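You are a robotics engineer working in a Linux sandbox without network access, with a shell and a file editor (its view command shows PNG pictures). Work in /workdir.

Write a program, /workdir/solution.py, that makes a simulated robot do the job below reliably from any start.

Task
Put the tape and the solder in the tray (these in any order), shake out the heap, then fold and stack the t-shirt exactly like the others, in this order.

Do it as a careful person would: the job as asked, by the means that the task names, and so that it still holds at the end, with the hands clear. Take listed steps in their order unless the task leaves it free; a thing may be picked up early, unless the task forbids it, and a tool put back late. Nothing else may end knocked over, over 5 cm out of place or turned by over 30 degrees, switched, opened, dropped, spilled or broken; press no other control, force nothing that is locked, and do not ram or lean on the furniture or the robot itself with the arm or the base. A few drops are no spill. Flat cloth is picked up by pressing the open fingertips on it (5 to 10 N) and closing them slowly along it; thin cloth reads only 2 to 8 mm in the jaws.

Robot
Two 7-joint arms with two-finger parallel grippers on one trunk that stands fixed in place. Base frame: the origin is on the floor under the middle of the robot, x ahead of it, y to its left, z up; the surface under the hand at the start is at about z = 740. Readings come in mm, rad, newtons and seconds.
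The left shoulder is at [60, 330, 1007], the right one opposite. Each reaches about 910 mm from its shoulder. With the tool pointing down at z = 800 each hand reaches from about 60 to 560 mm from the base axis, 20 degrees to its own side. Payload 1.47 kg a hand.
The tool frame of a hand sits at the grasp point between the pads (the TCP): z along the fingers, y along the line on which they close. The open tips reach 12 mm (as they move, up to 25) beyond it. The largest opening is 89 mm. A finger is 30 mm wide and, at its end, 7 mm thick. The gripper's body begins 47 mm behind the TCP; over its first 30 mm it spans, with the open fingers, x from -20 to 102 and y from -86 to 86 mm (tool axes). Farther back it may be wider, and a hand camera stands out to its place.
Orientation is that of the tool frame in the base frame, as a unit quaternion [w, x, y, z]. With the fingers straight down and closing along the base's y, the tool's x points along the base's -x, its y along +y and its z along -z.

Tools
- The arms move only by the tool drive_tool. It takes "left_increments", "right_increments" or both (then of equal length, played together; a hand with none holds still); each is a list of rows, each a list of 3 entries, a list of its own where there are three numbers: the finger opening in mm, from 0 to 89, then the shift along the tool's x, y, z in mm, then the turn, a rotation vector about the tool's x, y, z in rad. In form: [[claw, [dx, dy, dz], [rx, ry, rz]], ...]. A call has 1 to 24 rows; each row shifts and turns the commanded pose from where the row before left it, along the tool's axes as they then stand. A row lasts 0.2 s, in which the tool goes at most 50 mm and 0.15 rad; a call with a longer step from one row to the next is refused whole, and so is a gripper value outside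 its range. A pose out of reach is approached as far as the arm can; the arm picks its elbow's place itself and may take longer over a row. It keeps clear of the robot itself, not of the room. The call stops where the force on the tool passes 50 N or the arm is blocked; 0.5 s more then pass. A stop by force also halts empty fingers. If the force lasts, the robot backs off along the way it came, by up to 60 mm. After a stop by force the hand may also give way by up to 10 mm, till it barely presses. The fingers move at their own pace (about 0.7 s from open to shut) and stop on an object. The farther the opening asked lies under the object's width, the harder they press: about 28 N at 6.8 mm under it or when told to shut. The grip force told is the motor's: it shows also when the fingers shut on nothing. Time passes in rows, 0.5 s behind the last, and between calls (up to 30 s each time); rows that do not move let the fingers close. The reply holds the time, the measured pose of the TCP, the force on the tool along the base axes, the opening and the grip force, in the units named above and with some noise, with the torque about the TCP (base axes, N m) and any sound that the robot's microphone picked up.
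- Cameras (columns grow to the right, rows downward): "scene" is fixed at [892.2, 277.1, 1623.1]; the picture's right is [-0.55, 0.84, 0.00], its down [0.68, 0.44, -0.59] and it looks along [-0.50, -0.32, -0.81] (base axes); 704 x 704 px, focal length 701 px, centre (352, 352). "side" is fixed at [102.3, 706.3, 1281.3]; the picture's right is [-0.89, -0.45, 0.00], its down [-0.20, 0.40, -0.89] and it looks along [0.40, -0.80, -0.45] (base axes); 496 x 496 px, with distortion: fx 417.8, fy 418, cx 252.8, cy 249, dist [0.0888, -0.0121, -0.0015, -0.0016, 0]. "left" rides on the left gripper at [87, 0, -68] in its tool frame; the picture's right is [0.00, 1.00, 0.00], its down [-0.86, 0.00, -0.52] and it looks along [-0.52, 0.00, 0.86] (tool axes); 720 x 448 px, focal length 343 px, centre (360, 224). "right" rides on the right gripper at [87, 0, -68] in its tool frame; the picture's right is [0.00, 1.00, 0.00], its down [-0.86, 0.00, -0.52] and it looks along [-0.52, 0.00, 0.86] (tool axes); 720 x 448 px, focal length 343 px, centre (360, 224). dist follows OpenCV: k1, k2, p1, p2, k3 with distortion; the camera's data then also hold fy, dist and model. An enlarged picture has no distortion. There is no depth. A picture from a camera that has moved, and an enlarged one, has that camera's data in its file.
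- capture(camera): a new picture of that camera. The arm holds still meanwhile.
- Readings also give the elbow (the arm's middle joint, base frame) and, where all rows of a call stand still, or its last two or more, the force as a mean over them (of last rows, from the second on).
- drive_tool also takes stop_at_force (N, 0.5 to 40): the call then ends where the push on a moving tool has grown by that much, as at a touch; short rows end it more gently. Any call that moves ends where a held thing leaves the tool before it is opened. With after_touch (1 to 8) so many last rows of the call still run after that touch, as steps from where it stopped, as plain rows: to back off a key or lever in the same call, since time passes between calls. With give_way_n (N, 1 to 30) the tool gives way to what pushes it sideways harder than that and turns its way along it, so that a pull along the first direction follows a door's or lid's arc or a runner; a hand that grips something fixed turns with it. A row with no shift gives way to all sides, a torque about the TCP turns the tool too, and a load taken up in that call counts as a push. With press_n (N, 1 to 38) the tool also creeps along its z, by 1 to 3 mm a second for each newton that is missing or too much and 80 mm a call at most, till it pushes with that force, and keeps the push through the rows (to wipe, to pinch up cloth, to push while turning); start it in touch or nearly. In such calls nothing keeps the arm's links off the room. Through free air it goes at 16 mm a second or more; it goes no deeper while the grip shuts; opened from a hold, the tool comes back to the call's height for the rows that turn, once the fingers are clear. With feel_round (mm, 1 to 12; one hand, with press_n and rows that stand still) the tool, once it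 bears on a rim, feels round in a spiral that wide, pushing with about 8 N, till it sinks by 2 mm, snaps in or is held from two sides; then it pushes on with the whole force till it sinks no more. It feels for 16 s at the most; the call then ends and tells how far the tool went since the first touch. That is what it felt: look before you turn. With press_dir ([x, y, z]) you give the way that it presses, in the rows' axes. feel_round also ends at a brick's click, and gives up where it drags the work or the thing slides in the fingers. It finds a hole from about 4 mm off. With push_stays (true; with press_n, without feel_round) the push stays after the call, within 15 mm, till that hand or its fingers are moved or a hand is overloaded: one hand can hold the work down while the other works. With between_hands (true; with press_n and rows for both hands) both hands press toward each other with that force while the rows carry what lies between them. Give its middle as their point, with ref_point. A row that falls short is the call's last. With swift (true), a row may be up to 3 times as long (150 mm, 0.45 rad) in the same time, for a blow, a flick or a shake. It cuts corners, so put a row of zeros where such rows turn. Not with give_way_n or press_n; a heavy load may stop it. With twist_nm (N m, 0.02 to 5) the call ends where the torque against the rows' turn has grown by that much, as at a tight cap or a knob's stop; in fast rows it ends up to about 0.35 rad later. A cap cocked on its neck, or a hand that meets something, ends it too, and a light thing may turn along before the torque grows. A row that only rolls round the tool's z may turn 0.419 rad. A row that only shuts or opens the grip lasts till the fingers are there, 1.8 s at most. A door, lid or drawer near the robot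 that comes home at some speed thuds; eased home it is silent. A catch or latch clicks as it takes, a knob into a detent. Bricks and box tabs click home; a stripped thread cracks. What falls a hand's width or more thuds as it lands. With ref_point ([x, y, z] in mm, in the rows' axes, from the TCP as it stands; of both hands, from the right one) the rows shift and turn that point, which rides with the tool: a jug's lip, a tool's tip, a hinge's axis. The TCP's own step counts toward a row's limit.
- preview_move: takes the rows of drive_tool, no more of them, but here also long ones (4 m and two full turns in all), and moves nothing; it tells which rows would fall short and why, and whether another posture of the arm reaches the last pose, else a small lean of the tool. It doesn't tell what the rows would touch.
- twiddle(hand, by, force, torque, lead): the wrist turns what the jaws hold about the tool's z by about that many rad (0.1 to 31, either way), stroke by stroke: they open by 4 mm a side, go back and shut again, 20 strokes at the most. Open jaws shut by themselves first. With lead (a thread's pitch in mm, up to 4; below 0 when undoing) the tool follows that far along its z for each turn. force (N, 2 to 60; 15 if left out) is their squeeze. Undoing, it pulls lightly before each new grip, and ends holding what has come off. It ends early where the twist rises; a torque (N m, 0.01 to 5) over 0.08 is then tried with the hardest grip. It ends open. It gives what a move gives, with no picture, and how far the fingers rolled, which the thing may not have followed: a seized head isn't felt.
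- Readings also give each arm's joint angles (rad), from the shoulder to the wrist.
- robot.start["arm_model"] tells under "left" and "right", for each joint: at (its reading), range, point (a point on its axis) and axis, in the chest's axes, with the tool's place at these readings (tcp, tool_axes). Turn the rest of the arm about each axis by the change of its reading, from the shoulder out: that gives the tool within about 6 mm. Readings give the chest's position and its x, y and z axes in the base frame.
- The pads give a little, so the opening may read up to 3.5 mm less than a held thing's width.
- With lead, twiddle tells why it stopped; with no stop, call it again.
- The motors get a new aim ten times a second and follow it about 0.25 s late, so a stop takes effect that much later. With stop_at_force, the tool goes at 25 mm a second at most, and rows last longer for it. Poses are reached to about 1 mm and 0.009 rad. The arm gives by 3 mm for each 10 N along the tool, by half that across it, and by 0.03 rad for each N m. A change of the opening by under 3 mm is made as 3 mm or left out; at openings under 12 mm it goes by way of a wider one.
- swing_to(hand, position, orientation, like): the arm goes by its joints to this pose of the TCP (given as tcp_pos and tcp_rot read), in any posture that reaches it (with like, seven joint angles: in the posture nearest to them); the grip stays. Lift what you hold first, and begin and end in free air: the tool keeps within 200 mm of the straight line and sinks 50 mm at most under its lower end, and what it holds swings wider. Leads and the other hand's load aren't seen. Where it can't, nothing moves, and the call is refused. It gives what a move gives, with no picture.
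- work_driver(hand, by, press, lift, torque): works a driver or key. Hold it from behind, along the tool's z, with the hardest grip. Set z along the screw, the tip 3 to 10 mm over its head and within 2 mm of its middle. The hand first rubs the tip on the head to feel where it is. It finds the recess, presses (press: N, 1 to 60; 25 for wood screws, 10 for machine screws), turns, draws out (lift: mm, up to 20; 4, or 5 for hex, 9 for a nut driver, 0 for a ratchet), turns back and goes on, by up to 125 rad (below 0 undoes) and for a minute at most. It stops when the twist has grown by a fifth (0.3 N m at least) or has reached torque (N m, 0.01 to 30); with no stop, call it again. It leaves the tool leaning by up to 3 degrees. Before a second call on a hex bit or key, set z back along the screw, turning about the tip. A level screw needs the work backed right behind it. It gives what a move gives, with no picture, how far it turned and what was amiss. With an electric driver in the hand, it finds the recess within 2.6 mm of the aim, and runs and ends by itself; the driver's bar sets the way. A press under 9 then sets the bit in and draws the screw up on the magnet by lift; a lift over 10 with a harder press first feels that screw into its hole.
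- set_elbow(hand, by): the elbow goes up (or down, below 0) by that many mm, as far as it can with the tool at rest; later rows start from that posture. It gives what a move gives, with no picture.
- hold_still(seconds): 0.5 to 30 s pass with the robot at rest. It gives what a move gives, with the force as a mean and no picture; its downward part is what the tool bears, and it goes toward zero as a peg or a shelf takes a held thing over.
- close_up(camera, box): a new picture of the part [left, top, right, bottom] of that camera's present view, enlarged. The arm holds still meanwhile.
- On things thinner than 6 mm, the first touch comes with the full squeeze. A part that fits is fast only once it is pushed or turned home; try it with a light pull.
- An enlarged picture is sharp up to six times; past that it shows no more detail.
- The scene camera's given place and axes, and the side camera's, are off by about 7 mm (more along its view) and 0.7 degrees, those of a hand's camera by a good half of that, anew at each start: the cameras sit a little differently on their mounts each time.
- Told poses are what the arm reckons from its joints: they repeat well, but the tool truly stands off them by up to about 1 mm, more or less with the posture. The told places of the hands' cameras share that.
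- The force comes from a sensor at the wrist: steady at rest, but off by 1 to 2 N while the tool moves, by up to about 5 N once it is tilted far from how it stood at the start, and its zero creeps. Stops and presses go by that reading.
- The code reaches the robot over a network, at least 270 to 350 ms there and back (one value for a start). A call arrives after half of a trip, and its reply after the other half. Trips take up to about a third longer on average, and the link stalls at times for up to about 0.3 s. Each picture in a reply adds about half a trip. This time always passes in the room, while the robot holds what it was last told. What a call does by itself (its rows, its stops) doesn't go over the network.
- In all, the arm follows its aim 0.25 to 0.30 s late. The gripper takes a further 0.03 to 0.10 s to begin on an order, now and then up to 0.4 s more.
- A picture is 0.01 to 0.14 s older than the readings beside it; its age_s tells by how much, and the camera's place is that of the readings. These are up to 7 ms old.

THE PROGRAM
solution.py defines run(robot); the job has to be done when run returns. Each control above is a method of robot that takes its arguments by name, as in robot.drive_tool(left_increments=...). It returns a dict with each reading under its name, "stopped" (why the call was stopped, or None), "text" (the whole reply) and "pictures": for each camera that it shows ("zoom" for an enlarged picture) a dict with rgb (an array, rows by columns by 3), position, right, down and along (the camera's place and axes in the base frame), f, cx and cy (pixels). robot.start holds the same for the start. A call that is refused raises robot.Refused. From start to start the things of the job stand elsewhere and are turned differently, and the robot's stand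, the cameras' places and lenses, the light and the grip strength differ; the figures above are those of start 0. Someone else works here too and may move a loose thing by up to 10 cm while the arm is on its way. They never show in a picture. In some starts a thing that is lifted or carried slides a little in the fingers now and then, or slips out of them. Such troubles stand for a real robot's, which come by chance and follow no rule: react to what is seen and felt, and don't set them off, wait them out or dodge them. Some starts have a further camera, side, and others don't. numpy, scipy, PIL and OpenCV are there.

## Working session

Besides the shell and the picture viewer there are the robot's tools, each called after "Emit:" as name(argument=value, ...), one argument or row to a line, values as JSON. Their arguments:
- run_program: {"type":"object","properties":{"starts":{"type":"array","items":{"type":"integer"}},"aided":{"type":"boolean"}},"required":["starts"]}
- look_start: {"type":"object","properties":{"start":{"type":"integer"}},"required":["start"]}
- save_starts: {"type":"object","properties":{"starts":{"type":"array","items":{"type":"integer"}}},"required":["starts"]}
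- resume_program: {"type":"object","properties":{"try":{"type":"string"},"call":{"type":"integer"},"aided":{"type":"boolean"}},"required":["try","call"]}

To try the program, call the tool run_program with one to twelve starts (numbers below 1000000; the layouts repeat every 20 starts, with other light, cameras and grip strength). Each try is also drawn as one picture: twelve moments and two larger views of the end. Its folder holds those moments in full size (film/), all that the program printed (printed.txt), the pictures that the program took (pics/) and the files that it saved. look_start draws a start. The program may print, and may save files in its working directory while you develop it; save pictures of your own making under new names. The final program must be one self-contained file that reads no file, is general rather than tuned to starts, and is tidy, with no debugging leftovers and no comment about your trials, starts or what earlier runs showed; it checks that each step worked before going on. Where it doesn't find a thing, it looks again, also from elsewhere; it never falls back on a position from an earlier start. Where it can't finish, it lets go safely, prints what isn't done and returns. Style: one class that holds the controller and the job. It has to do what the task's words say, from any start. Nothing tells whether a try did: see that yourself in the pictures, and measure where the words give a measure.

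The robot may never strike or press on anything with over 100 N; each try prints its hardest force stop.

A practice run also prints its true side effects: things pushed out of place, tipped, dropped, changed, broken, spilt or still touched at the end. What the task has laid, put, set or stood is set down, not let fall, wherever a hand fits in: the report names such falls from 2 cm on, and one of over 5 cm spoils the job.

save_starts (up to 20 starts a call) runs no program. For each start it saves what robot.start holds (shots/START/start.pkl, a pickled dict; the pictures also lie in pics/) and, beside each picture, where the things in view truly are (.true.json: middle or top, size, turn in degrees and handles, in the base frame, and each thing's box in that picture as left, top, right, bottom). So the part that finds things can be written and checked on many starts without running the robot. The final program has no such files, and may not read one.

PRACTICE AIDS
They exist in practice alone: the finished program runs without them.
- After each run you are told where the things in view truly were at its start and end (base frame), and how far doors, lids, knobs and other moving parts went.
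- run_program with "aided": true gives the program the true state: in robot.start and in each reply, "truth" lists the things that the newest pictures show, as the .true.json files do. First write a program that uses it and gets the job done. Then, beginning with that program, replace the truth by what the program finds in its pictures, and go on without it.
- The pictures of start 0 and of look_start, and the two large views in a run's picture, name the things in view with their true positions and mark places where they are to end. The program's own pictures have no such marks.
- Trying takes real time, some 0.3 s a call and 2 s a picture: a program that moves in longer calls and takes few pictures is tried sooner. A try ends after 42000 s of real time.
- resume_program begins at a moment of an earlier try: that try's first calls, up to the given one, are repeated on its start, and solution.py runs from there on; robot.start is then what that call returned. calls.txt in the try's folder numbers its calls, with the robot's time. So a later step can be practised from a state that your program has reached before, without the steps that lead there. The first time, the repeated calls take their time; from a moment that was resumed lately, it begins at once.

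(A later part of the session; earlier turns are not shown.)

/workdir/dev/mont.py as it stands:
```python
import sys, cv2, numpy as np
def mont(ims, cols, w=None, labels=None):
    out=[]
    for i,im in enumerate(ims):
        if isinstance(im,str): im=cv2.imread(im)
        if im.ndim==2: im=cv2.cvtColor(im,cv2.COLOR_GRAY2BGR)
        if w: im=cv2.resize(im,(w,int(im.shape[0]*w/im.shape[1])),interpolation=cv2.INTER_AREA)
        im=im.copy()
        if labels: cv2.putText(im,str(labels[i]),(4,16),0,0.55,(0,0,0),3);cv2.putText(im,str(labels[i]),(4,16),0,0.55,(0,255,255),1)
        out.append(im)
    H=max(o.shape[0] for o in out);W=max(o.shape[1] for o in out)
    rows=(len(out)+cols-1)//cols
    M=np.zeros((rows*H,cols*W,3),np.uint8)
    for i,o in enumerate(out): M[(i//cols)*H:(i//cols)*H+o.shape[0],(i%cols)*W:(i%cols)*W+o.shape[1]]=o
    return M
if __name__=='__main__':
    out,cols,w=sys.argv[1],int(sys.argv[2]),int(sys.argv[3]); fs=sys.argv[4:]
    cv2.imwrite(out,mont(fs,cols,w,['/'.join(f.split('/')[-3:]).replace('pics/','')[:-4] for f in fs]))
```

View /workdir/view/a.png

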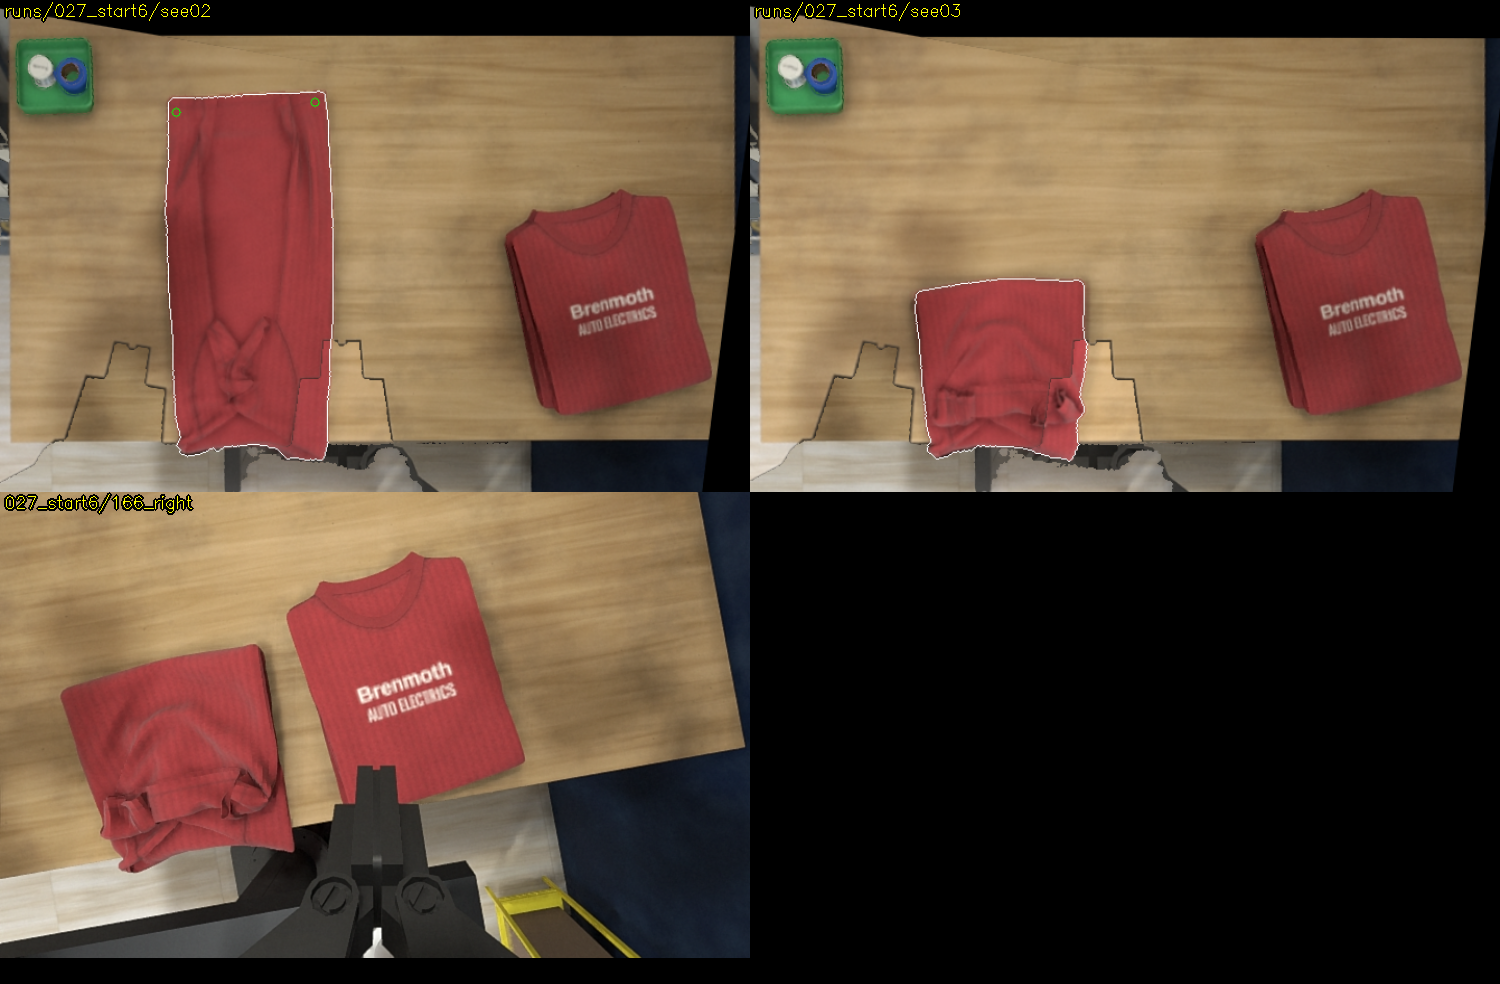

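```bash
cd /workdir; ls; wc -l dev/*.py; cat dev/job.py
```

```text
dev
pics
runs
shots
solution.py
start0
view
    30 dev/arms.py
   206 dev/base.py
    28 dev/col.py
    43 dev/devjob.py
    16 dev/final_view.py
    28 dev/geo.py
   758 dev/job.py
   629 dev/job_v1.py
    40 dev/kin.py
    17 dev/masks.py
    42 dev/mock.py
    18 dev/mont.py
    34 dev/show.py
  1889 total
"""Stow the tape and the solder, shake out the t-shirt, fold it and stack it on its pile."""
import cv2
import numpy as np
from scipy import ndimage, optimize
from scipy.spatial.transform import Rotation

HANDS = ("left", "right")
SIDE = {"left": 1, "right": -1}
SHOULDER = {"left": np.array([60.0, 330.0, 1007.0]), "right": np.array([60.0, -330.0, 1007.0])}
TABLE = 740.0
NEAR_EDGE = 280.0

# Pictures are resampled onto a plan of the table, indexed [x, y].
CELL = 2.0
ORIGIN = np.array([200.0, -940.0])
PLAN = np.stack(np.meshgrid(np.arange(ORIGIN[0], 1080, CELL), np.arange(ORIGIN[1], 400, CELL), indexing="ij"), -1)

# Diameter and height of the small things, and their place along the tray.
SMALL = {"tape": (54.0, 19.0, -24.0), "solder": (40.0, 25.0, 32.0)}
MIDLINE = -45.0
PILE_TOP = 779.0
TRAY_HEIGHT = 26.0
TRAY_PARKED = np.array([935.0, 295.0])

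# One half of the t-shirt's pattern: across from its middle, up from its hem.
PATTERN = {"hem": (240, 0), "armpit": (240, 392), "underarm": (285, 405), "cuff": (352, 495),
           "shoulder": (208, 603), "neck": (76, 672), "nape": (35, 652)}
FOLDED = (362.0, 282.0)


class Trouble(Exception):
    """A step did not go as planned."""


def unit(degrees):
    return np.array([np.cos(np.radians(degrees)), np.sin(np.radians(degrees))])


def heading(vector):
    return np.degrees(np.arctan2(vector[1], vector[0]))


def wrap(angle, period=360):
    return (angle + period / 2) % period - period / 2


def norm(vector):
    return np.linalg.norm(vector, axis=-1)


def at(xy, z):
    return np.array([xy[0], xy[1], z], float)


def turned(points, degrees):
    c, s = unit(degrees)
    return np.asarray(points, float) @ np.array([[c, s], [-s, c]])


def tool(azimuth, tilt=0.0):
    """Tool axes with the camera on the side of the azimuth, the fingers leaning that way from straight down."""
    return Rotation.from_euler("ZY", [azimuth, -tilt], degrees=True).as_matrix() @ np.diag([1.0, -1.0, -1.0])


def tip_length(opening):
    """How far the fingertips reach beyond the TCP."""
    return 25.6 - 0.00265 * (opening - 19) ** 2


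class Job:
    def __init__(self, robot):
        self.robot = robot
        self.now = robot.start
        self.claw = {hand: 89.0 for hand in HANDS}
        self.wood = {}
        self.pile = None
        self.tray_home = None

    # ---------------------------------------------------------------- moving

    def pos(self, hand):
        return np.array(self.now[hand + "_tcp_pos"], float)

    def axes(self, hand):
        w, x, y, z = self.now[hand + "_tcp_rot"]
        return Rotation.from_quat([x, y, z, w]).as_matrix()

    def width(self, hand):
        return self.now[hand + "_width"]

    def call(self, control, **arguments):
        try:
            reply = getattr(self.robot, control)(**arguments)
        except self.robot.Refused as refusal:
            raise Trouble(f"{control} was refused: {refusal}")
        if "clock" in reply and "left_tcp_pos" in reply:
            self.now = reply
        return reply

    @staticmethod
    def stretch(hand, point, axes):
        """Distance from the shoulder to the wrist that a pose needs."""
        arm = np.asarray(point) - 247 * axes[:, 2] - SHOULDER[hand]
        along = arm @ axes[:, 2]
        return np.hypot(along, norm(arm - along * axes[:, 2]) - 76)

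    @staticmethod
    def bearing(hand, point):
        return heading(np.asarray(point)[:2] - SHOULDER[hand][:2])

    def easy(self, hand, point, least=0, azimuth=None):
        """The most upright orientation in which the hand reaches a point with ease, rolled to an azimuth if given."""
        bearing = self.bearing(hand, point)
        roll = Rotation.from_euler("z", 0 if azimuth is None else bearing - azimuth, degrees=True).as_matrix()
        options = [tool(bearing, tilt) @ roll for tilt in sorted(range(least or -40, 120, 2), key=abs)]
        return min(options, key=lambda axes: max(abs(self.stretch(hand, point, axes) - 425), 185))

    def go(self, *legs, step=48.0, **options):
        """Drive through legs of {hand: (position, axes, opening)}; None keeps what is, a leg may set its own step."""
        hands = [hand for hand in HANDS if any(hand in leg for leg in legs)]
        last = {hand: (self.pos(hand), self.axes(hand), self.claw[hand]) for hand in hands}
        way = []
        for leg in legs:
            goal = {hand: tuple(old if new is None else new for old, new in zip(last[hand], leg.get(hand, [None] * 3)))
                    for hand in hands}
            shift = {hand: np.asarray(goal[hand][0], float) - last[hand][0] for hand in hands}
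            turn = {hand: Rotation.from_matrix(last[hand][1].T @ goal[hand][1]).as_rotvec() for hand in hands}
            most = 0.42 if options.get("swift") else 0.14
            count = int(np.ceil(max([1] + [max(norm(shift[hand]) / leg.get("step", step), norm(turn[hand]) / most)
                                           for hand in hands])))
            for part in np.arange(1, count + 1) / count:
                way.append({hand: (last[hand][0] + shift[hand] * part,
                                   last[hand][1] @ Rotation.from_rotvec(turn[hand] * part).as_matrix(), goal[hand][2])
                            for hand in hands})
            last = {hand: (np.asarray(goal[hand][0], float),) + goal[hand][1:] for hand in hands}
        for first in range(0, len(way), 24):
            if not self.drive(way[first:first + 24], options):
                return False
        return True

    def drive(self, way, options):
        """Play up to 24 poses in one call; False if it ended at the touch that was asked for."""
        limits = (149.0, 0.44) if options.get("swift") else (49.9, 0.149)
        rows = {}
        for hand in way[0]:
            point, axes = self.pos(hand), self.axes(hand)
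            rows[hand + "_increments"] = []
            for pose in way:
                steps = [axes.T @ (pose[hand][0] - point), Rotation.from_matrix(axes.T @ pose[hand][1]).as_rotvec()]
                shift, turn = (move * min(1, limit / (norm(move) + 1e-9)) for move, limit in zip(steps, limits))
                point, axes = point + axes @ shift, axes @ Rotation.from_rotvec(turn).as_matrix()
                rows[hand + "_increments"].append([float(pose[hand][2]), shift.tolist(), turn.tolist()])
        reply = self.call("drive_tool", **rows, **options)
        stopped = reply["stopped"]
        if not stopped:
            self.claw.update({hand: pose[2] for hand, pose in way[-1].items()})
            for hand, pose in way[-1].items():
                if norm(self.pos(hand) - pose[0]) > 25:
                    raise Trouble(f"the {hand} hand fell short")
            return True
        if "stop_at_force" in options and "left the tool" not in stopped:
            return False
        raise Trouble(stopped)

    def move(self, hand, point=None, axes=None, opening=None, **options):
        return self.go({hand: (point, axes, opening)}, **options)

    def swing(self, hand, point, azimuth, tilt):
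        """Go by the joints to a pose in free air, ending with the elbow up and no joint wound up."""
        x, y, z, w = Rotation.from_matrix(tool(azimuth, tilt)).as_quat()
        like = [-SIDE[hand] * np.radians(self.bearing(hand, point)), 0.0, 0.0, 1.8, 0.0, 1.3, 0.0]
        self.call("swing_to", hand=hand, position=[float(v) for v in point], orientation=[w, x, y, z], like=like)

    # ---------------------------------------------------------------- seeing

    def picture(self, camera):
        return self.sorted_colours(self.call("capture", camera=camera)["pictures"][camera], camera)

    def sorted_colours(self, picture, camera):
        """Add to a picture which pixels show what, judging their colour against that of the table."""
        light = np.log(cv2.GaussianBlur(picture["rgb"].astype(np.float32), (0, 0), 0.8) + 6)
        colour = np.stack([light[..., 0] - light[..., 1], light[..., 2] - light[..., 1], light[..., 1]], -1)
        wood = (colour[..., 0] > 0.02) & (colour[..., 0] < 0.48) & (colour[..., 1] < -0.2) & (colour[..., 2] > 4)
        if wood.mean() > 0.1 or camera not in self.wood:
            self.wood[camera] = np.median(colour[wood], 0)
        red, blue, bright = np.moveaxis(colour - self.wood[camera], -1, 0)
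        return dict(picture, bright=bright,
                    cloth=(red > 0.27) & (blue > 0.13),
                    table=(abs(red) < 0.27) & (abs(blue) < 0.16) & (bright > -1.3),
                    tape=(red < -0.3) & (blue > 0.65) & (bright > -1.3),
                    tray=(red < -0.5) & (blue < 0.3),
                    solder=(abs(red + 0.17) < 0.14) & (blue > 0.15) & (blue < 0.6) & (bright > -0.3),
                    letters=(red < 0.2) & (blue > 0.16) & (bright > -0.25))

    @staticmethod
    def plan(picture, layer, z):
        """One layer of a picture, laid onto the plan at the height z."""
        ray = np.dstack([PLAN, np.full(PLAN.shape[:2], z)]) - np.array(picture["position"])
        depth = np.maximum(ray @ np.array(picture["along"]), 1e-3)
        column, row = (np.clip(picture["f"] * (ray @ np.array(picture[axis])) / depth + picture[centre] - 0.5, -9, 9999)
                       for axis, centre in (("right", "cx"), ("down", "cy")))
        return cv2.remap(picture[layer].astype(np.float32), column.astype(np.float32), row.astype(np.float32),
                         cv2.INTER_LINEAR)

    @staticmethod
    def blobs(mask, most):
        """The connected parts of a mask, the largest first."""
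        _, labels, stats, _ = cv2.connectedComponentsWithStats(mask.astype(np.uint8))
        return [labels == label for label in 1 + np.argsort(-stats[1:, cv2.CC_STAT_AREA])[:most]]

    @staticmethod
    def outline(mask):
        contour = max(cv2.findContours(mask.astype(np.uint8), cv2.RETR_EXTERNAL, cv2.CHAIN_APPROX_NONE)[0], key=len)
        return ORIGIN + contour[:, 0, ::-1] * CELL

    def spot_small(self, picture, name):
        """Where the tape or the solder stands in a picture, or None."""
        diameter, height, _ = SMALL[name]
        z = TABLE + height * (0.6 if name == "tape" else 1)
        ground = self.plan(picture, "table", z) + self.plan(picture, "tray", z)
        for blob in self.blobs(self.plan(picture, name, z) > 0.5, 12):
            if not 0.25 < blob.sum() * CELL ** 2 / diameter ** 2 < 1.6:
                continue
            if name == "tape":
                centre, radius = cv2.minEnclosingCircle(self.outline(blob).astype(np.float32))
            else:
                depth = ndimage.distance_transform_edt(ndimage.binary_fill_holes(blob)) * CELL
                centre, radius = PLAN[depth > depth.max() - 2].mean(0), depth.max()
            around = abs(norm(PLAN - centre) - diameter / 2 - 12) < 5
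            if 0.7 < 2 * radius / diameter < 1.4 and ground[around].mean() > 0.5 and centre[0] > NEAR_EDGE:
                return np.array(centre)
        return None

    def spot_tray(self, picture):
        """The tray's middle and the heading of its long side (to the left) in a picture, or None."""
        for blob in self.blobs(self.plan(picture, "tray", TABLE + TRAY_HEIGHT - 2) > 0.5, 1):
            centre, size, angle = cv2.minAreaRect(self.outline(blob).astype(np.float32))
            if 108 < min(size) and max(size) < 160:
                return np.array(centre), 90 + wrap(angle, 90)
        return None

    def search(self, hand, spot, what, places):
        """Look from the present pose, then from the given places, until the spotter finds its thing."""
        for place in [None] + list(places):
            if place is not None:
                self.go({hand: (at(self.pos(hand), max(self.pos(hand)[2], 980)), None, None)},
                        {hand: (place, tool(self.bearing(hand, place), 25), 89)})
            found = spot(self.picture(hand))
            if found is not None:
                return found
        raise Trouble(f"the {what} was not found")

    # ---------------------------------------------------------------- tape, solder and tray

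    def find_tray(self):
        """Find the tray with the left hand's camera, which ends up right above it."""
        places = ([750, 290, 1080], [420, 120, 1080], [480, -100, 1080])
        centre, _ = self.search("left", self.spot_tray, "tray", places)
        azimuth = self.bearing("left", centre)
        point = at(centre - unit(azimuth) * 60, 960)
        self.move("left", point, self.easy("left", point, 30), 89)
        return self.search("left", self.spot_tray, "tray", places)

    def stow(self, name):
        """Bring the tape or the solder into the tray, until it is seen there."""
        diameter, height, offset = SMALL[name]
        places = ([420, -450, 1100], [420, 0, 1100], [680, -250, 1100], [330, -250, 1100])
        for _ in range(6):
            self.move("right", [400, -200, 1120], tool(10, 25), 89)
            thing = self.search("right", lambda picture: self.spot_small(picture, name), name, places)
            tray, along = self.search("right", self.spot_tray, "tray", places[1:] + places[:1])
            if np.all(abs(turned(thing - tray, -along)) < np.array([66, 61]) - diameter / 2):
                return
            try:
                self.carry(name, thing, tray, along)
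            except Trouble as trouble:
                print(f"{name}: {trouble}")
            self.move("right", at(self.pos("right"), 960), opening=min(89, self.width("right") + 10))
        raise Trouble(f"the {name} is not in the tray")

    def carry(self, name, thing, tray, along):
        diameter, height, offset = SMALL[name]
        axes = tool(along)
        eye = unit(along) * 45
        self.move("right", at(tray - eye, 930), axes, 89)
        tray, along = self.spot_tray(self.picture("right")) or (tray, along)
        for _ in range(4):
            self.go({"right": (at(thing - eye, 930), axes, 89)}, {"right": (at(thing, 830), axes, 89)})
            seen = self.spot_small(self.picture("right"), name)
            if seen is None:
                raise Trouble("it is no longer there")
            thing, moved = seen, norm(seen - thing)
            if moved < 15:
                break
        low = TABLE + tip_length(diameter) + 3
        self.move("right", at(thing, TABLE + height + 28), axes, diameter + 24)
        if not self.move("right", at(thing, low), step=10, stop_at_force=6):
            raise Trouble("the fingers met something")
        self.move("right", opening=diameter - 8)
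        if self.width("right") < diameter - 6:
            raise Trouble("the grip is empty")
        goal = tray + unit(along) * offset + unit(along - 90) * (8 if name == "solder" else 0)
< truncated lines 325-533 >
...nds = {hand: self.pos(hand) + at((sweep or {}).get(hand, (0, 0)), 4) for hand in hands}
        self.go({hand: (self.pos(hand) + [0, 0, 4], None, 30) for hand in hands},
                {hand: (ends[hand] + [0, 0, 4], None, 30) for hand in hands} | {"step": 20},
                {hand: (ends[hand] + [0, 0, 50] - self.axes(hand)[:, 2] * 50, None, 40) for hand in hands})

    def both(self, left, right, least=0, **extra):
        return dict(left=(left, self.easy("left", left, least), None),
                    right=(right, self.easy("right", right, least), None), **extra)

    @staticmethod
    def shakes(points, count):
        """Legs that jerk the hands down from their points and up again."""
        return [dict({hand: (np.asarray(point) - [0, 0, drop], None, None) for hand, point in points.items()}, step=140)
                for drop in (110, 0) * count]

    def tauten(self, most):
        """Draw the hands apart until the cloth between them is taut; gives their distance."""
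        left, right = self.pos("left"), self.pos("right")
        apart = (left - right) / norm(left - right) * most / 2
        self.go({"left": (left + apart, None, None), "right": (right - apart, None, None)}, step=6, stop_at_force=2.5)
        self.check_hold(*HANDS)
        return norm(self.pos("left") - self.pos("right"))

    def between(self, start, end, count, least=0):
        """Legs that take both hands from one pair of points to another."""
        start, end = np.array(start, float), np.array(end, float)
        return [self.both(*(start + (end - start) * part), least) for part in np.arange(1, count + 1) / count]

    # ---------------------------------------------------------------- shaking out

    def shake_loose(self, mask):
        """Hang the shirt by a jutting corner, take the lowest corner too, shake it and lay it down between them."""
        edge = self.outline(mask)
        middle = PLAN[mask].mean(0)
        edge = edge[(norm(edge - SHOULDER["right"][:2]) < 810) & (edge[:, 0] > NEAR_EDGE + 5) & (edge[:, 1] < 365)]
        far = edge[np.argmax(norm(edge - middle))]
        tip, into = self.tip_near(mask, far, heading(far - middle), 10)
        self.move("left", [420, 400, 1150], tool(0, 30), 60, step=90, swift=True)
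        self.pinch({"right": (tip + unit(into) * 20, self.bearing("right", tip) + wrap(into - self.bearing("right", tip), 180))}, 60)
        start, top, low = self.pos("right") + [0, 0, 150], np.array([480, 0, 1580]), np.array([480, -440, 940])
        side = np.array([450, 170, 1530])
        rise = [start + (top - start) * part for part in (0, 0.33, 0.66, 1)]
        fall = [side + (low - side) * part for part in (0, 0.33, 0.66, 1)]
        self.go(*({"right": (point, self.easy("right", point), None), "step": 80} for point in rise),
                *self.shakes({"right": top}, 3), swift=True)
        self.check_hold("right")
        self.go(*({"right": (point, self.easy("right", point, 20), None), "step": 55} for point in fall),
                {"left": ([480, 170, 1120], tool(-25, 32), 60), "step": 90}, swift=True)
        mask, _ = self.shirt_mask([self.picture("left")])
        edge = self.outline(mask)
        tip, into = self.tip_near(mask, edge[np.argmax(edge[:, 1])], 90, 10)
        length = norm(tip - low[:2]) + low[2] - TABLE
        self.pinch({"left": (tip + unit(into) * 16, into)}, 44)
        half = np.array([0, np.clip(length - 170, 300, 640) / 2, 0])
        middle = np.array([480, -110, 1230])
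        self.go(*self.between([self.pos(hand) for hand in HANDS], [middle + half, middle - half], 2), step=80, swift=True)
        half[1] = self.tauten(260) / 2 - 8
        near, far = np.array([330, -110, 1190]), np.array([760, -110, TABLE + 38])
        self.go(self.both(middle + half, middle - half), *self.shakes({"left": middle + half, "right": middle - half}, 2),
                self.both(near + half, near - half),
                *self.between([near + half, near - half], [far + half, far - half], 3), step=60, swift=True)
        self.let_go(*HANDS)

    def corner_grips(self, mask, shape, name, inset):
        """The points at which to pinch a pair of corners, or None if one of them is not out in the open."""
        points = []
        for side in (1, -1):
            tip, into, off = self.corner(mask, shape, name, side)
            if off > 75:
                return None
            points.append(tip + unit(into) * inset)
        return points if norm(points[0] - points[1]) > 1.6 * PATTERN[name][0] else None

    def pinch_pair(self, points, opening=40):
        """Pinch two points, the first with the left hand, closing along the line between them."""
        along = heading(points[0] - points[1]) - 90
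        self.pinch({hand: (point, along) for hand, point in zip(HANDS, points)}, opening)

    def span(self):
        """Middle, heading and half length of the line from the right hand to the left, and how each is turned to it."""
        left, right = (self.pos(hand) for hand in HANDS)
        across = 90 + wrap(heading(left - right) - 90)
        twists = {hand: wrap(heading(self.axes(hand)[:, 1]) + 180 - across) for hand in HANDS}
        return (left + right) / 2, across, norm(left - right) / 2, twists

    def pair(self, middle, across, radius, twists, **extra):
        """A leg that has the hands on both sides of a middle, turned along with the line between them."""
        points = {hand: np.asarray(middle) + at(unit(across) * radius * SIDE[hand], 0) for hand in HANDS}
        return dict({hand: (point, self.easy(hand, point, 0, across - 90 + twists[hand]), None)
                     for hand, point in points.items()}, **extra)

    def hoist(self, top, goal, reach):
        """Legs that lift what both hands hold to a top, turning the line between them to a heading."""
        start, across, radius, twists = self.span()
        return [self.pair(start + (top - start) * part, goal + (across - goal) * rest,
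                          reach + (radius - 8 - reach) * rest ** 2, twists)
                for part, rest in ((0.1, 1), (0.3, 0.75), (0.5, 0.5), (0.75, 0.25), (1, 0))]

    def change_hands(self):
        """Set the two cuffs down one behind the other, and take each with the other hand."""
        _, across, _, twists = self.span()
        goal = 0 if across < 90 else 180
        end = np.array([500, 0, TABLE + 34])
        self.go(*self.hoist(end + [0, -210, 540], goal, 160),
                *(self.pair(end + [0, -210 * part, 540 * part ** 2], goal, 160, twists) for part in (0.66, 0.33, 0)),
                step=80, swift=True)
        self.check_hold(*HANDS)
        points = [self.pos(hand)[:2] + self.axes(hand)[:2, 2] * 20 - [0, 8] for hand in HANDS[::-1]]
        self.let_go(*HANDS)
        self.go({hand: (self.pos(hand) + [0, 170 * SIDE[hand], 40], tool(self.bearing(hand, self.pos(hand))), None)
                 for hand in HANDS},
                {hand: (at(point + [0, 170 * SIDE[hand]], 880), tool(0), None) for hand, point in zip(HANDS, points)},
                step=100, swift=True)
        self.pinch_pair(points, 50)

    def lay_out(self):
        """Shake the shirt by its cuffs and lay it toward the robot, the yoke dropping over the table's edge."""
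        top = np.array([520, MIDLINE, 1440])
        twists = self.span()[3]
        self.go(*self.hoist(top, 90, 290), step=80, swift=True)
        radius = self.tauten(180) / 2 - 4

        def leg(x, z, step):
            return self.pair([x, MIDLINE, z], 90, radius, twists, step=step)

        self.go(leg(*top[::2], 50), *self.shakes({hand: top + [0, radius * SIDE[hand], 0] for hand in HANDS}, 2),
                leg(670, 1420, 52), leg(820, 1380, 54), leg(825, 1330, 55), leg(800, 1260, 80),
                leg(650, 1130, 70), leg(450, 1000, 85), leg(300, 950, 80), leg(240, 920, 70), swift=True)
        self.go(leg(245, 840, 45), leg(262, TABLE + 40, 35), leg(375, TABLE + 30, 38), swift=True)
        self.check_hold(*HANDS)
        self.let_go(*HANDS)

    def spread(self, points):
        if points[0][1] - points[1][1] > -60 and all(
                norm(point - SHOULDER[hand][:2]) < 850 for hand, point in zip(HANDS, points)):
            self.pinch_pair(points, 50)
        else:
            self.pinch_pair(points[::-1], 50)
            self.change_hands()
        self.lay_out()

    def draw_out(self, points):
        """Lift the body by its hem until the pleats fall open, and lay it away from the robot."""
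        self.pinch_pair(points, 36)
        start, across, radius, twists = self.span()
        ends = [np.array([874, MIDLINE + SIDE[hand] * (radius + 2)]) for hand in HANDS]
        leans = [self.pinch_lean(hand, end, 0) for hand, end in zip(HANDS, ends)]
        arc = [(590, 950), (520, 1120), (510, 1220), (630, 1150), (770, 980)]
        self.go(*(self.pair([x, MIDLINE, z], 90, radius, twists) for x, z in arc),
                *({hand: self.touching(end, *lean, 0, lift) for hand, end, lean in zip(HANDS, ends, leans)}
                  for lift in (50, 6)), step=60, swift=True)
        self.check_hold(*HANDS)
        self.let_go(*HANDS)

    # ---------------------------------------------------------------- folding

    def turn_over(self, starts, ends, leans, lift=8, most=300):
        """Carry what the hands hold from its starts to its ends, just so high that the cloth below hangs slack."""
        legs = []
        for part, rise in ((0.5, 0.46), (0.66, 0.34), (1, 0)):
            legs.append({})
            for hand, end in ends.items():
                start, (goal, axes, _) = at(starts[hand], TABLE + 30), self.touching(end, *leans[hand], 0, lift)
                turn = Rotation.from_matrix(self.axes(hand).T @ axes).as_rotvec() * part ** 2
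                legs[-1][hand] = (start + (goal - start) * part + [0, 0, min(most, rise * norm(goal - start))],
                                  self.axes(hand) @ Rotation.from_rotvec(turn).as_matrix(), None)
        self.go(*legs, step=40)
        self.check_hold(*ends)

    def frame(self, mask, shape):
        """Refine the shape of the flat shirt by its straight side edges and its hem."""
        for _ in range(2):
            across, up = (turned(self.outline(mask) - shape[:2], -shape[2]) + [0, 350]).T
            lines = [np.polyfit(up[part], across[part], 1) for part in
                     ((abs(up - 190) < 150) & (across * side > 0) for side in (1, -1))]
            slope, offset = np.mean(lines, 0)
            hem = np.median(up[(abs(across) < 120) & (up < 150)])
            shape = np.array([*self.placed([offset + slope * (350 + hem), 350 + hem], shape),
                              shape[2] - np.degrees(slope), 0, 900])
        return shape

    def fold_side(self, mask, shape, side):
        """Fold a side of the flat shirt in, with its sleeve, by the corner of the hem and the cuff."""
        far, near = HANDS[::side]
        out, up = unit(shape[2]) * side, unit(shape[2] + 90)
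        tip, into, _ = self.corner(mask, shape, "cuff", side)
        grips = {far: self.corner(mask, shape, "hem", side)[0] - out * 12 + up * 20, near: tip + unit(into) * 18}
        ends = {hand: grips[hand] + out * (FOLDED[1] - 2 * (grips[hand] - shape[:2]) @ out + slack)
                for hand, slack in ((far, 0), (near, 58))}
        while norm(ends[far] - SHOULDER[far][:2]) > 858:
            grips[far], ends[far] = grips[far] + up * 4, ends[far] + up * 4
        self.pinch({near: (grips[near], heading(out))}, 40,
                   before=[{near: ([400, -40 * side, 950], tool(80 * side, 5), None), "step": 90}], over=70)
        way = [{near: (at(grips[near] + (ends[near] - grips[near]) * part, TABLE + z), tool(heading(out), 40), None)}
               for part, z in ((0.17, 85), (0.34, 100), (0.5, 85))]
        self.pinch({far: (grips[far], shape[2] - 90)}, 40, -1.5, {far: -out}, way)
        self.call("set_elbow", hand=far, by=100)
        self.turn_over(grips, ends, {far: self.pinch_lean(far, ends[far], shape[2] - 90), near: (heading(out), 0)},
                       most=105)
        self.let_go(*HANDS, sweep={far: -out * 10})

    def fold_hem(self, mask, shape):
        """Fold the lower part of the narrowed shirt up onto its shoulders."""
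        up, grips, drift, ends = unit(shape[2] + 90), {}, {}, {}
        for hand in HANDS:
            out = unit(shape[2]) * SIDE[hand]
            tip, _ = self.tip_near(mask, self.placed([SIDE[hand] * FOLDED[1] / 2, 0], shape), heading(out - up))
            grips[hand], drift[hand] = tip - out * 14 + up * 18, -out
            ends[hand] = grips[hand] - out * 18 + up * (2 * (PATTERN["neck"][1] - FOLDED[0] - 18) - 70)
        self.pinch({hand: (grips[hand], shape[2] - 90) for hand in HANDS}, 44, 1, drift)
        self.turn_over({hand: self.pos(hand) for hand in HANDS}, ends, {hand: (shape[2] - 90, 10) for hand in HANDS}, 30)
        self.let_go(*HANDS)

    # ---------------------------------------------------------------- stacking

    def fetch_pile(self, goal, goal_angle):
        """Draw the pile along under the pressed fingertips, until it is seen at the goal."""
        for _ in range(4):
            centre, angle, _ = self.find_pile()
            if norm(centre - goal) < 20 and abs(angle - goal_angle) < 5:
                return
            self.move("right", at(centre, PILE_TOP + 30), tool(angle), 89)
            self.move("right", at(centre, PILE_TOP), step=8, stop_at_force=4)
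            self.move("right", at(goal, self.pos("right")[2]), tool(goal_angle), step=25, press_n=8)
            self.move("right", self.pos("right") + [0, 0, 60])
            self.pile = (goal, goal_angle, self.pile[2])
        raise Trouble("the pile could not be brought within reach of both hands")

    def stack(self, mask):
        """Hang the folded shirt by its fold and lay it onto the pile, the collar first."""
        middle = PLAN[mask].mean(0)
        tips = [self.tip_near(mask, middle + [170, 140 * SIDE[hand]], 45 * SIDE[hand], 120)[0] for hand in HANDS]
        across = heading(tips[0] - tips[1])
        back = unit(across + 90)
        self.pinch({hand: (tip + back * 14 - unit(across) * SIDE[hand] * 22, across + 180) for hand, tip in zip(HANDS, tips)},
                   60, 4, {hand: back for hand in HANDS})
        start, across, radius, twists = self.span()
        centre, angle, _ = self.pile
        end = centre - unit(angle) * (FOLDED[0] / 2 - 25)
        legs = [self.pair(start + [-40, 0, 150], across, radius, twists),
                self.pair(at(start[:2] - [20, 0], PILE_TOP + 420), across, radius, twists)]
        for out, height, step in ((345, 410, 36), (345, 365, 12), (285, 320, 20), (185, 222, 25), (85, 125, 25), (0, 45, 25)):
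            legs.append(self.pair(at(end + unit(angle) * out, PILE_TOP + height), angle + 90, radius, twists, step=step))
        self.go(*legs[:3])
        self.picture("scene")
        self.go(*legs[3:])
        self.check_hold(*HANDS)
        self.let_go(*HANDS)
```

```bash
cd /workdir; cat dev/devjob.py; cat solution.py; cat dev/last.sh; ls tries 2>/dev/null | tail -30
```

```text
import sys,time,pickle,builtins,os
sys.path.insert(0,'/workdir/dev')
import job
from job import *
import show
def log(*a):
    with open('log.txt','a') as f: builtins.print(*a,file=f)
def say(*a): builtins.print(*a); log('##',*a)
job.print=say
def I(v): return np.round(np.asarray(v,float)).astype(int).tolist()
class Dev(Job):
    def __init__(s,robot,load=None):
        super().__init__(robot); s.t0=s.t=time.time(); s.n=0; s.k=0; s.truth=robot.start.get('truth')
        if load:
            s.__dict__.update(pickle.load(open(f'/workdir/runs/{load}/state.pkl','rb'))); s.save()
            for h in HANDS: s.claw[h]=0 if s.width(h)<12 else s.width(h)
    def save(s): pickle.dump({k:getattr(s,k) for k in ('pile','tray_home','wood')},open('state.pkl','wb'))
    def call(s,control,**a):
        r=super().call(control,**a); t=time.time(); s.n+=1; s.truth=r.get('truth') or s.truth
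        who=[f.function for f in __import__('inspect').stack()[1:7] if f.function not in('drive','go','move','call','<genexpr>','<listcomp>')][:2]
        if 'left_tcp_pos' in r:
            hands=[h for h in HANDS if h+'_increments' in a or a.get('hand')==h] or HANDS
            extra=[l[:230] for l in r['text'].split('\n') if not l.startswith(('clock','left_','right_','chest','stopped')) and 'allow a turn' not in l]
            log(s.n,'/'.join(who[::-1]),len(a.get(hands[0]+'_increments',[])),'r%.0f(+%.0f) c%.1f'%(t-s.t0,t-s.t,r['clock']),(r['stopped'] or '')[:80],' | '.join('%s%s w%.1f F%s q%s'%(h[0],I(s.pos(h)),s.width(h),I(r[h+'_wrist_force']),np.round(r[h+'_joint angles'],1).tolist()) for h in hands).replace(', ',','),extra or '')
        else:
            log(s.n,control,a,'+%.0f'%(t-s.t))
            for x in r.get('truth') or []:
                if x['name']=='red t-shirt' and x['neck']!=getattr(s,'neck',0): s.neck=x['neck']; log('    ',{k:(I(v) if isinstance(v,list) else v) for k,v in x.items() if k in('own_corners','neck','lies_open','top_z')})
        s.t=t; return r
    def thing(s,name): return [t for t in s.truth or [] if t['name']==name and 'centre' in t]
    def shirt_mask(s,pics):
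        m,L=super().shirt_mask(pics); s.mask=m; s.im=show.rgbplan(s,pics); s.k+=1; s.shape=None; s.pts=[]; s.draw(); log('   mask',s.k,'area',m.sum()*4,'letters',L); return m,L
    def draw(s):
        if hasattr(s,'im'): cv2.imwrite('see%02d.png'%s.k,show.draw(s,s.im,s.mask,s.shape,s.pts))
    def fit_shape(s,m):
        sh,q=super().fit_shape(m); s.shape=sh; s.draw(); log('   fit',I(sh),round(q,3)); return sh,q
    def pinch(s,grips,*a,**k):
        if hasattr(s,'im'): s.pts+=[g[0] for g in grips.values()]; s.draw()
        log('   pinch',{h:(I(g[0]),I(g[1]),I(s.pinch_lean(h,*g))) for h,g in grips.items()},a[:1]); return super().pinch(grips,*a,**k)
    def tauten(s,*a,**k):
        g=super().tauten(*a,**k); log('   taut',g); return g
    def find_pile(s):
        p=super().find_pile(); log('   pile',I(p[0]),round(p[1],1),I(p[2]),[(I(t['centre']),t.get('turn')) for t in s.truth or [] if 'folded' in t['name'] and 'centre' in t]); return p
import sys; sys.path.insert(0,'/workdir/dev')
from devjob import *
def run(robot):
    j=Dev(robot,'013_start6')
    try:
        m,L=j.shirt_mask([j.picture(h) for h in HANDS]); sh=np.array([554.4,-52.4,90.8,0,900])
        j.fold_side(m,sh,-1)
        m,L=j.survey()
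        j.fold_hem(m,sh)
        m,L=j.survey(); j.picture('scene')
        j.fetch_pile(np.array([480,-390]),8); j.save()
    except Trouble as t:
        say('TROUBLE',t); j.picture('scene')
cd /workdir; date; d=${2:-$(ls -d runs/* | tail -1)}; cut -c1-${1:-230} $d/log.txt; python3 dev/mont.py view/a.png 2 750 $d/see*.png $(ls $d/pics/*scene.png | tail -n +2 | tail -2)
```

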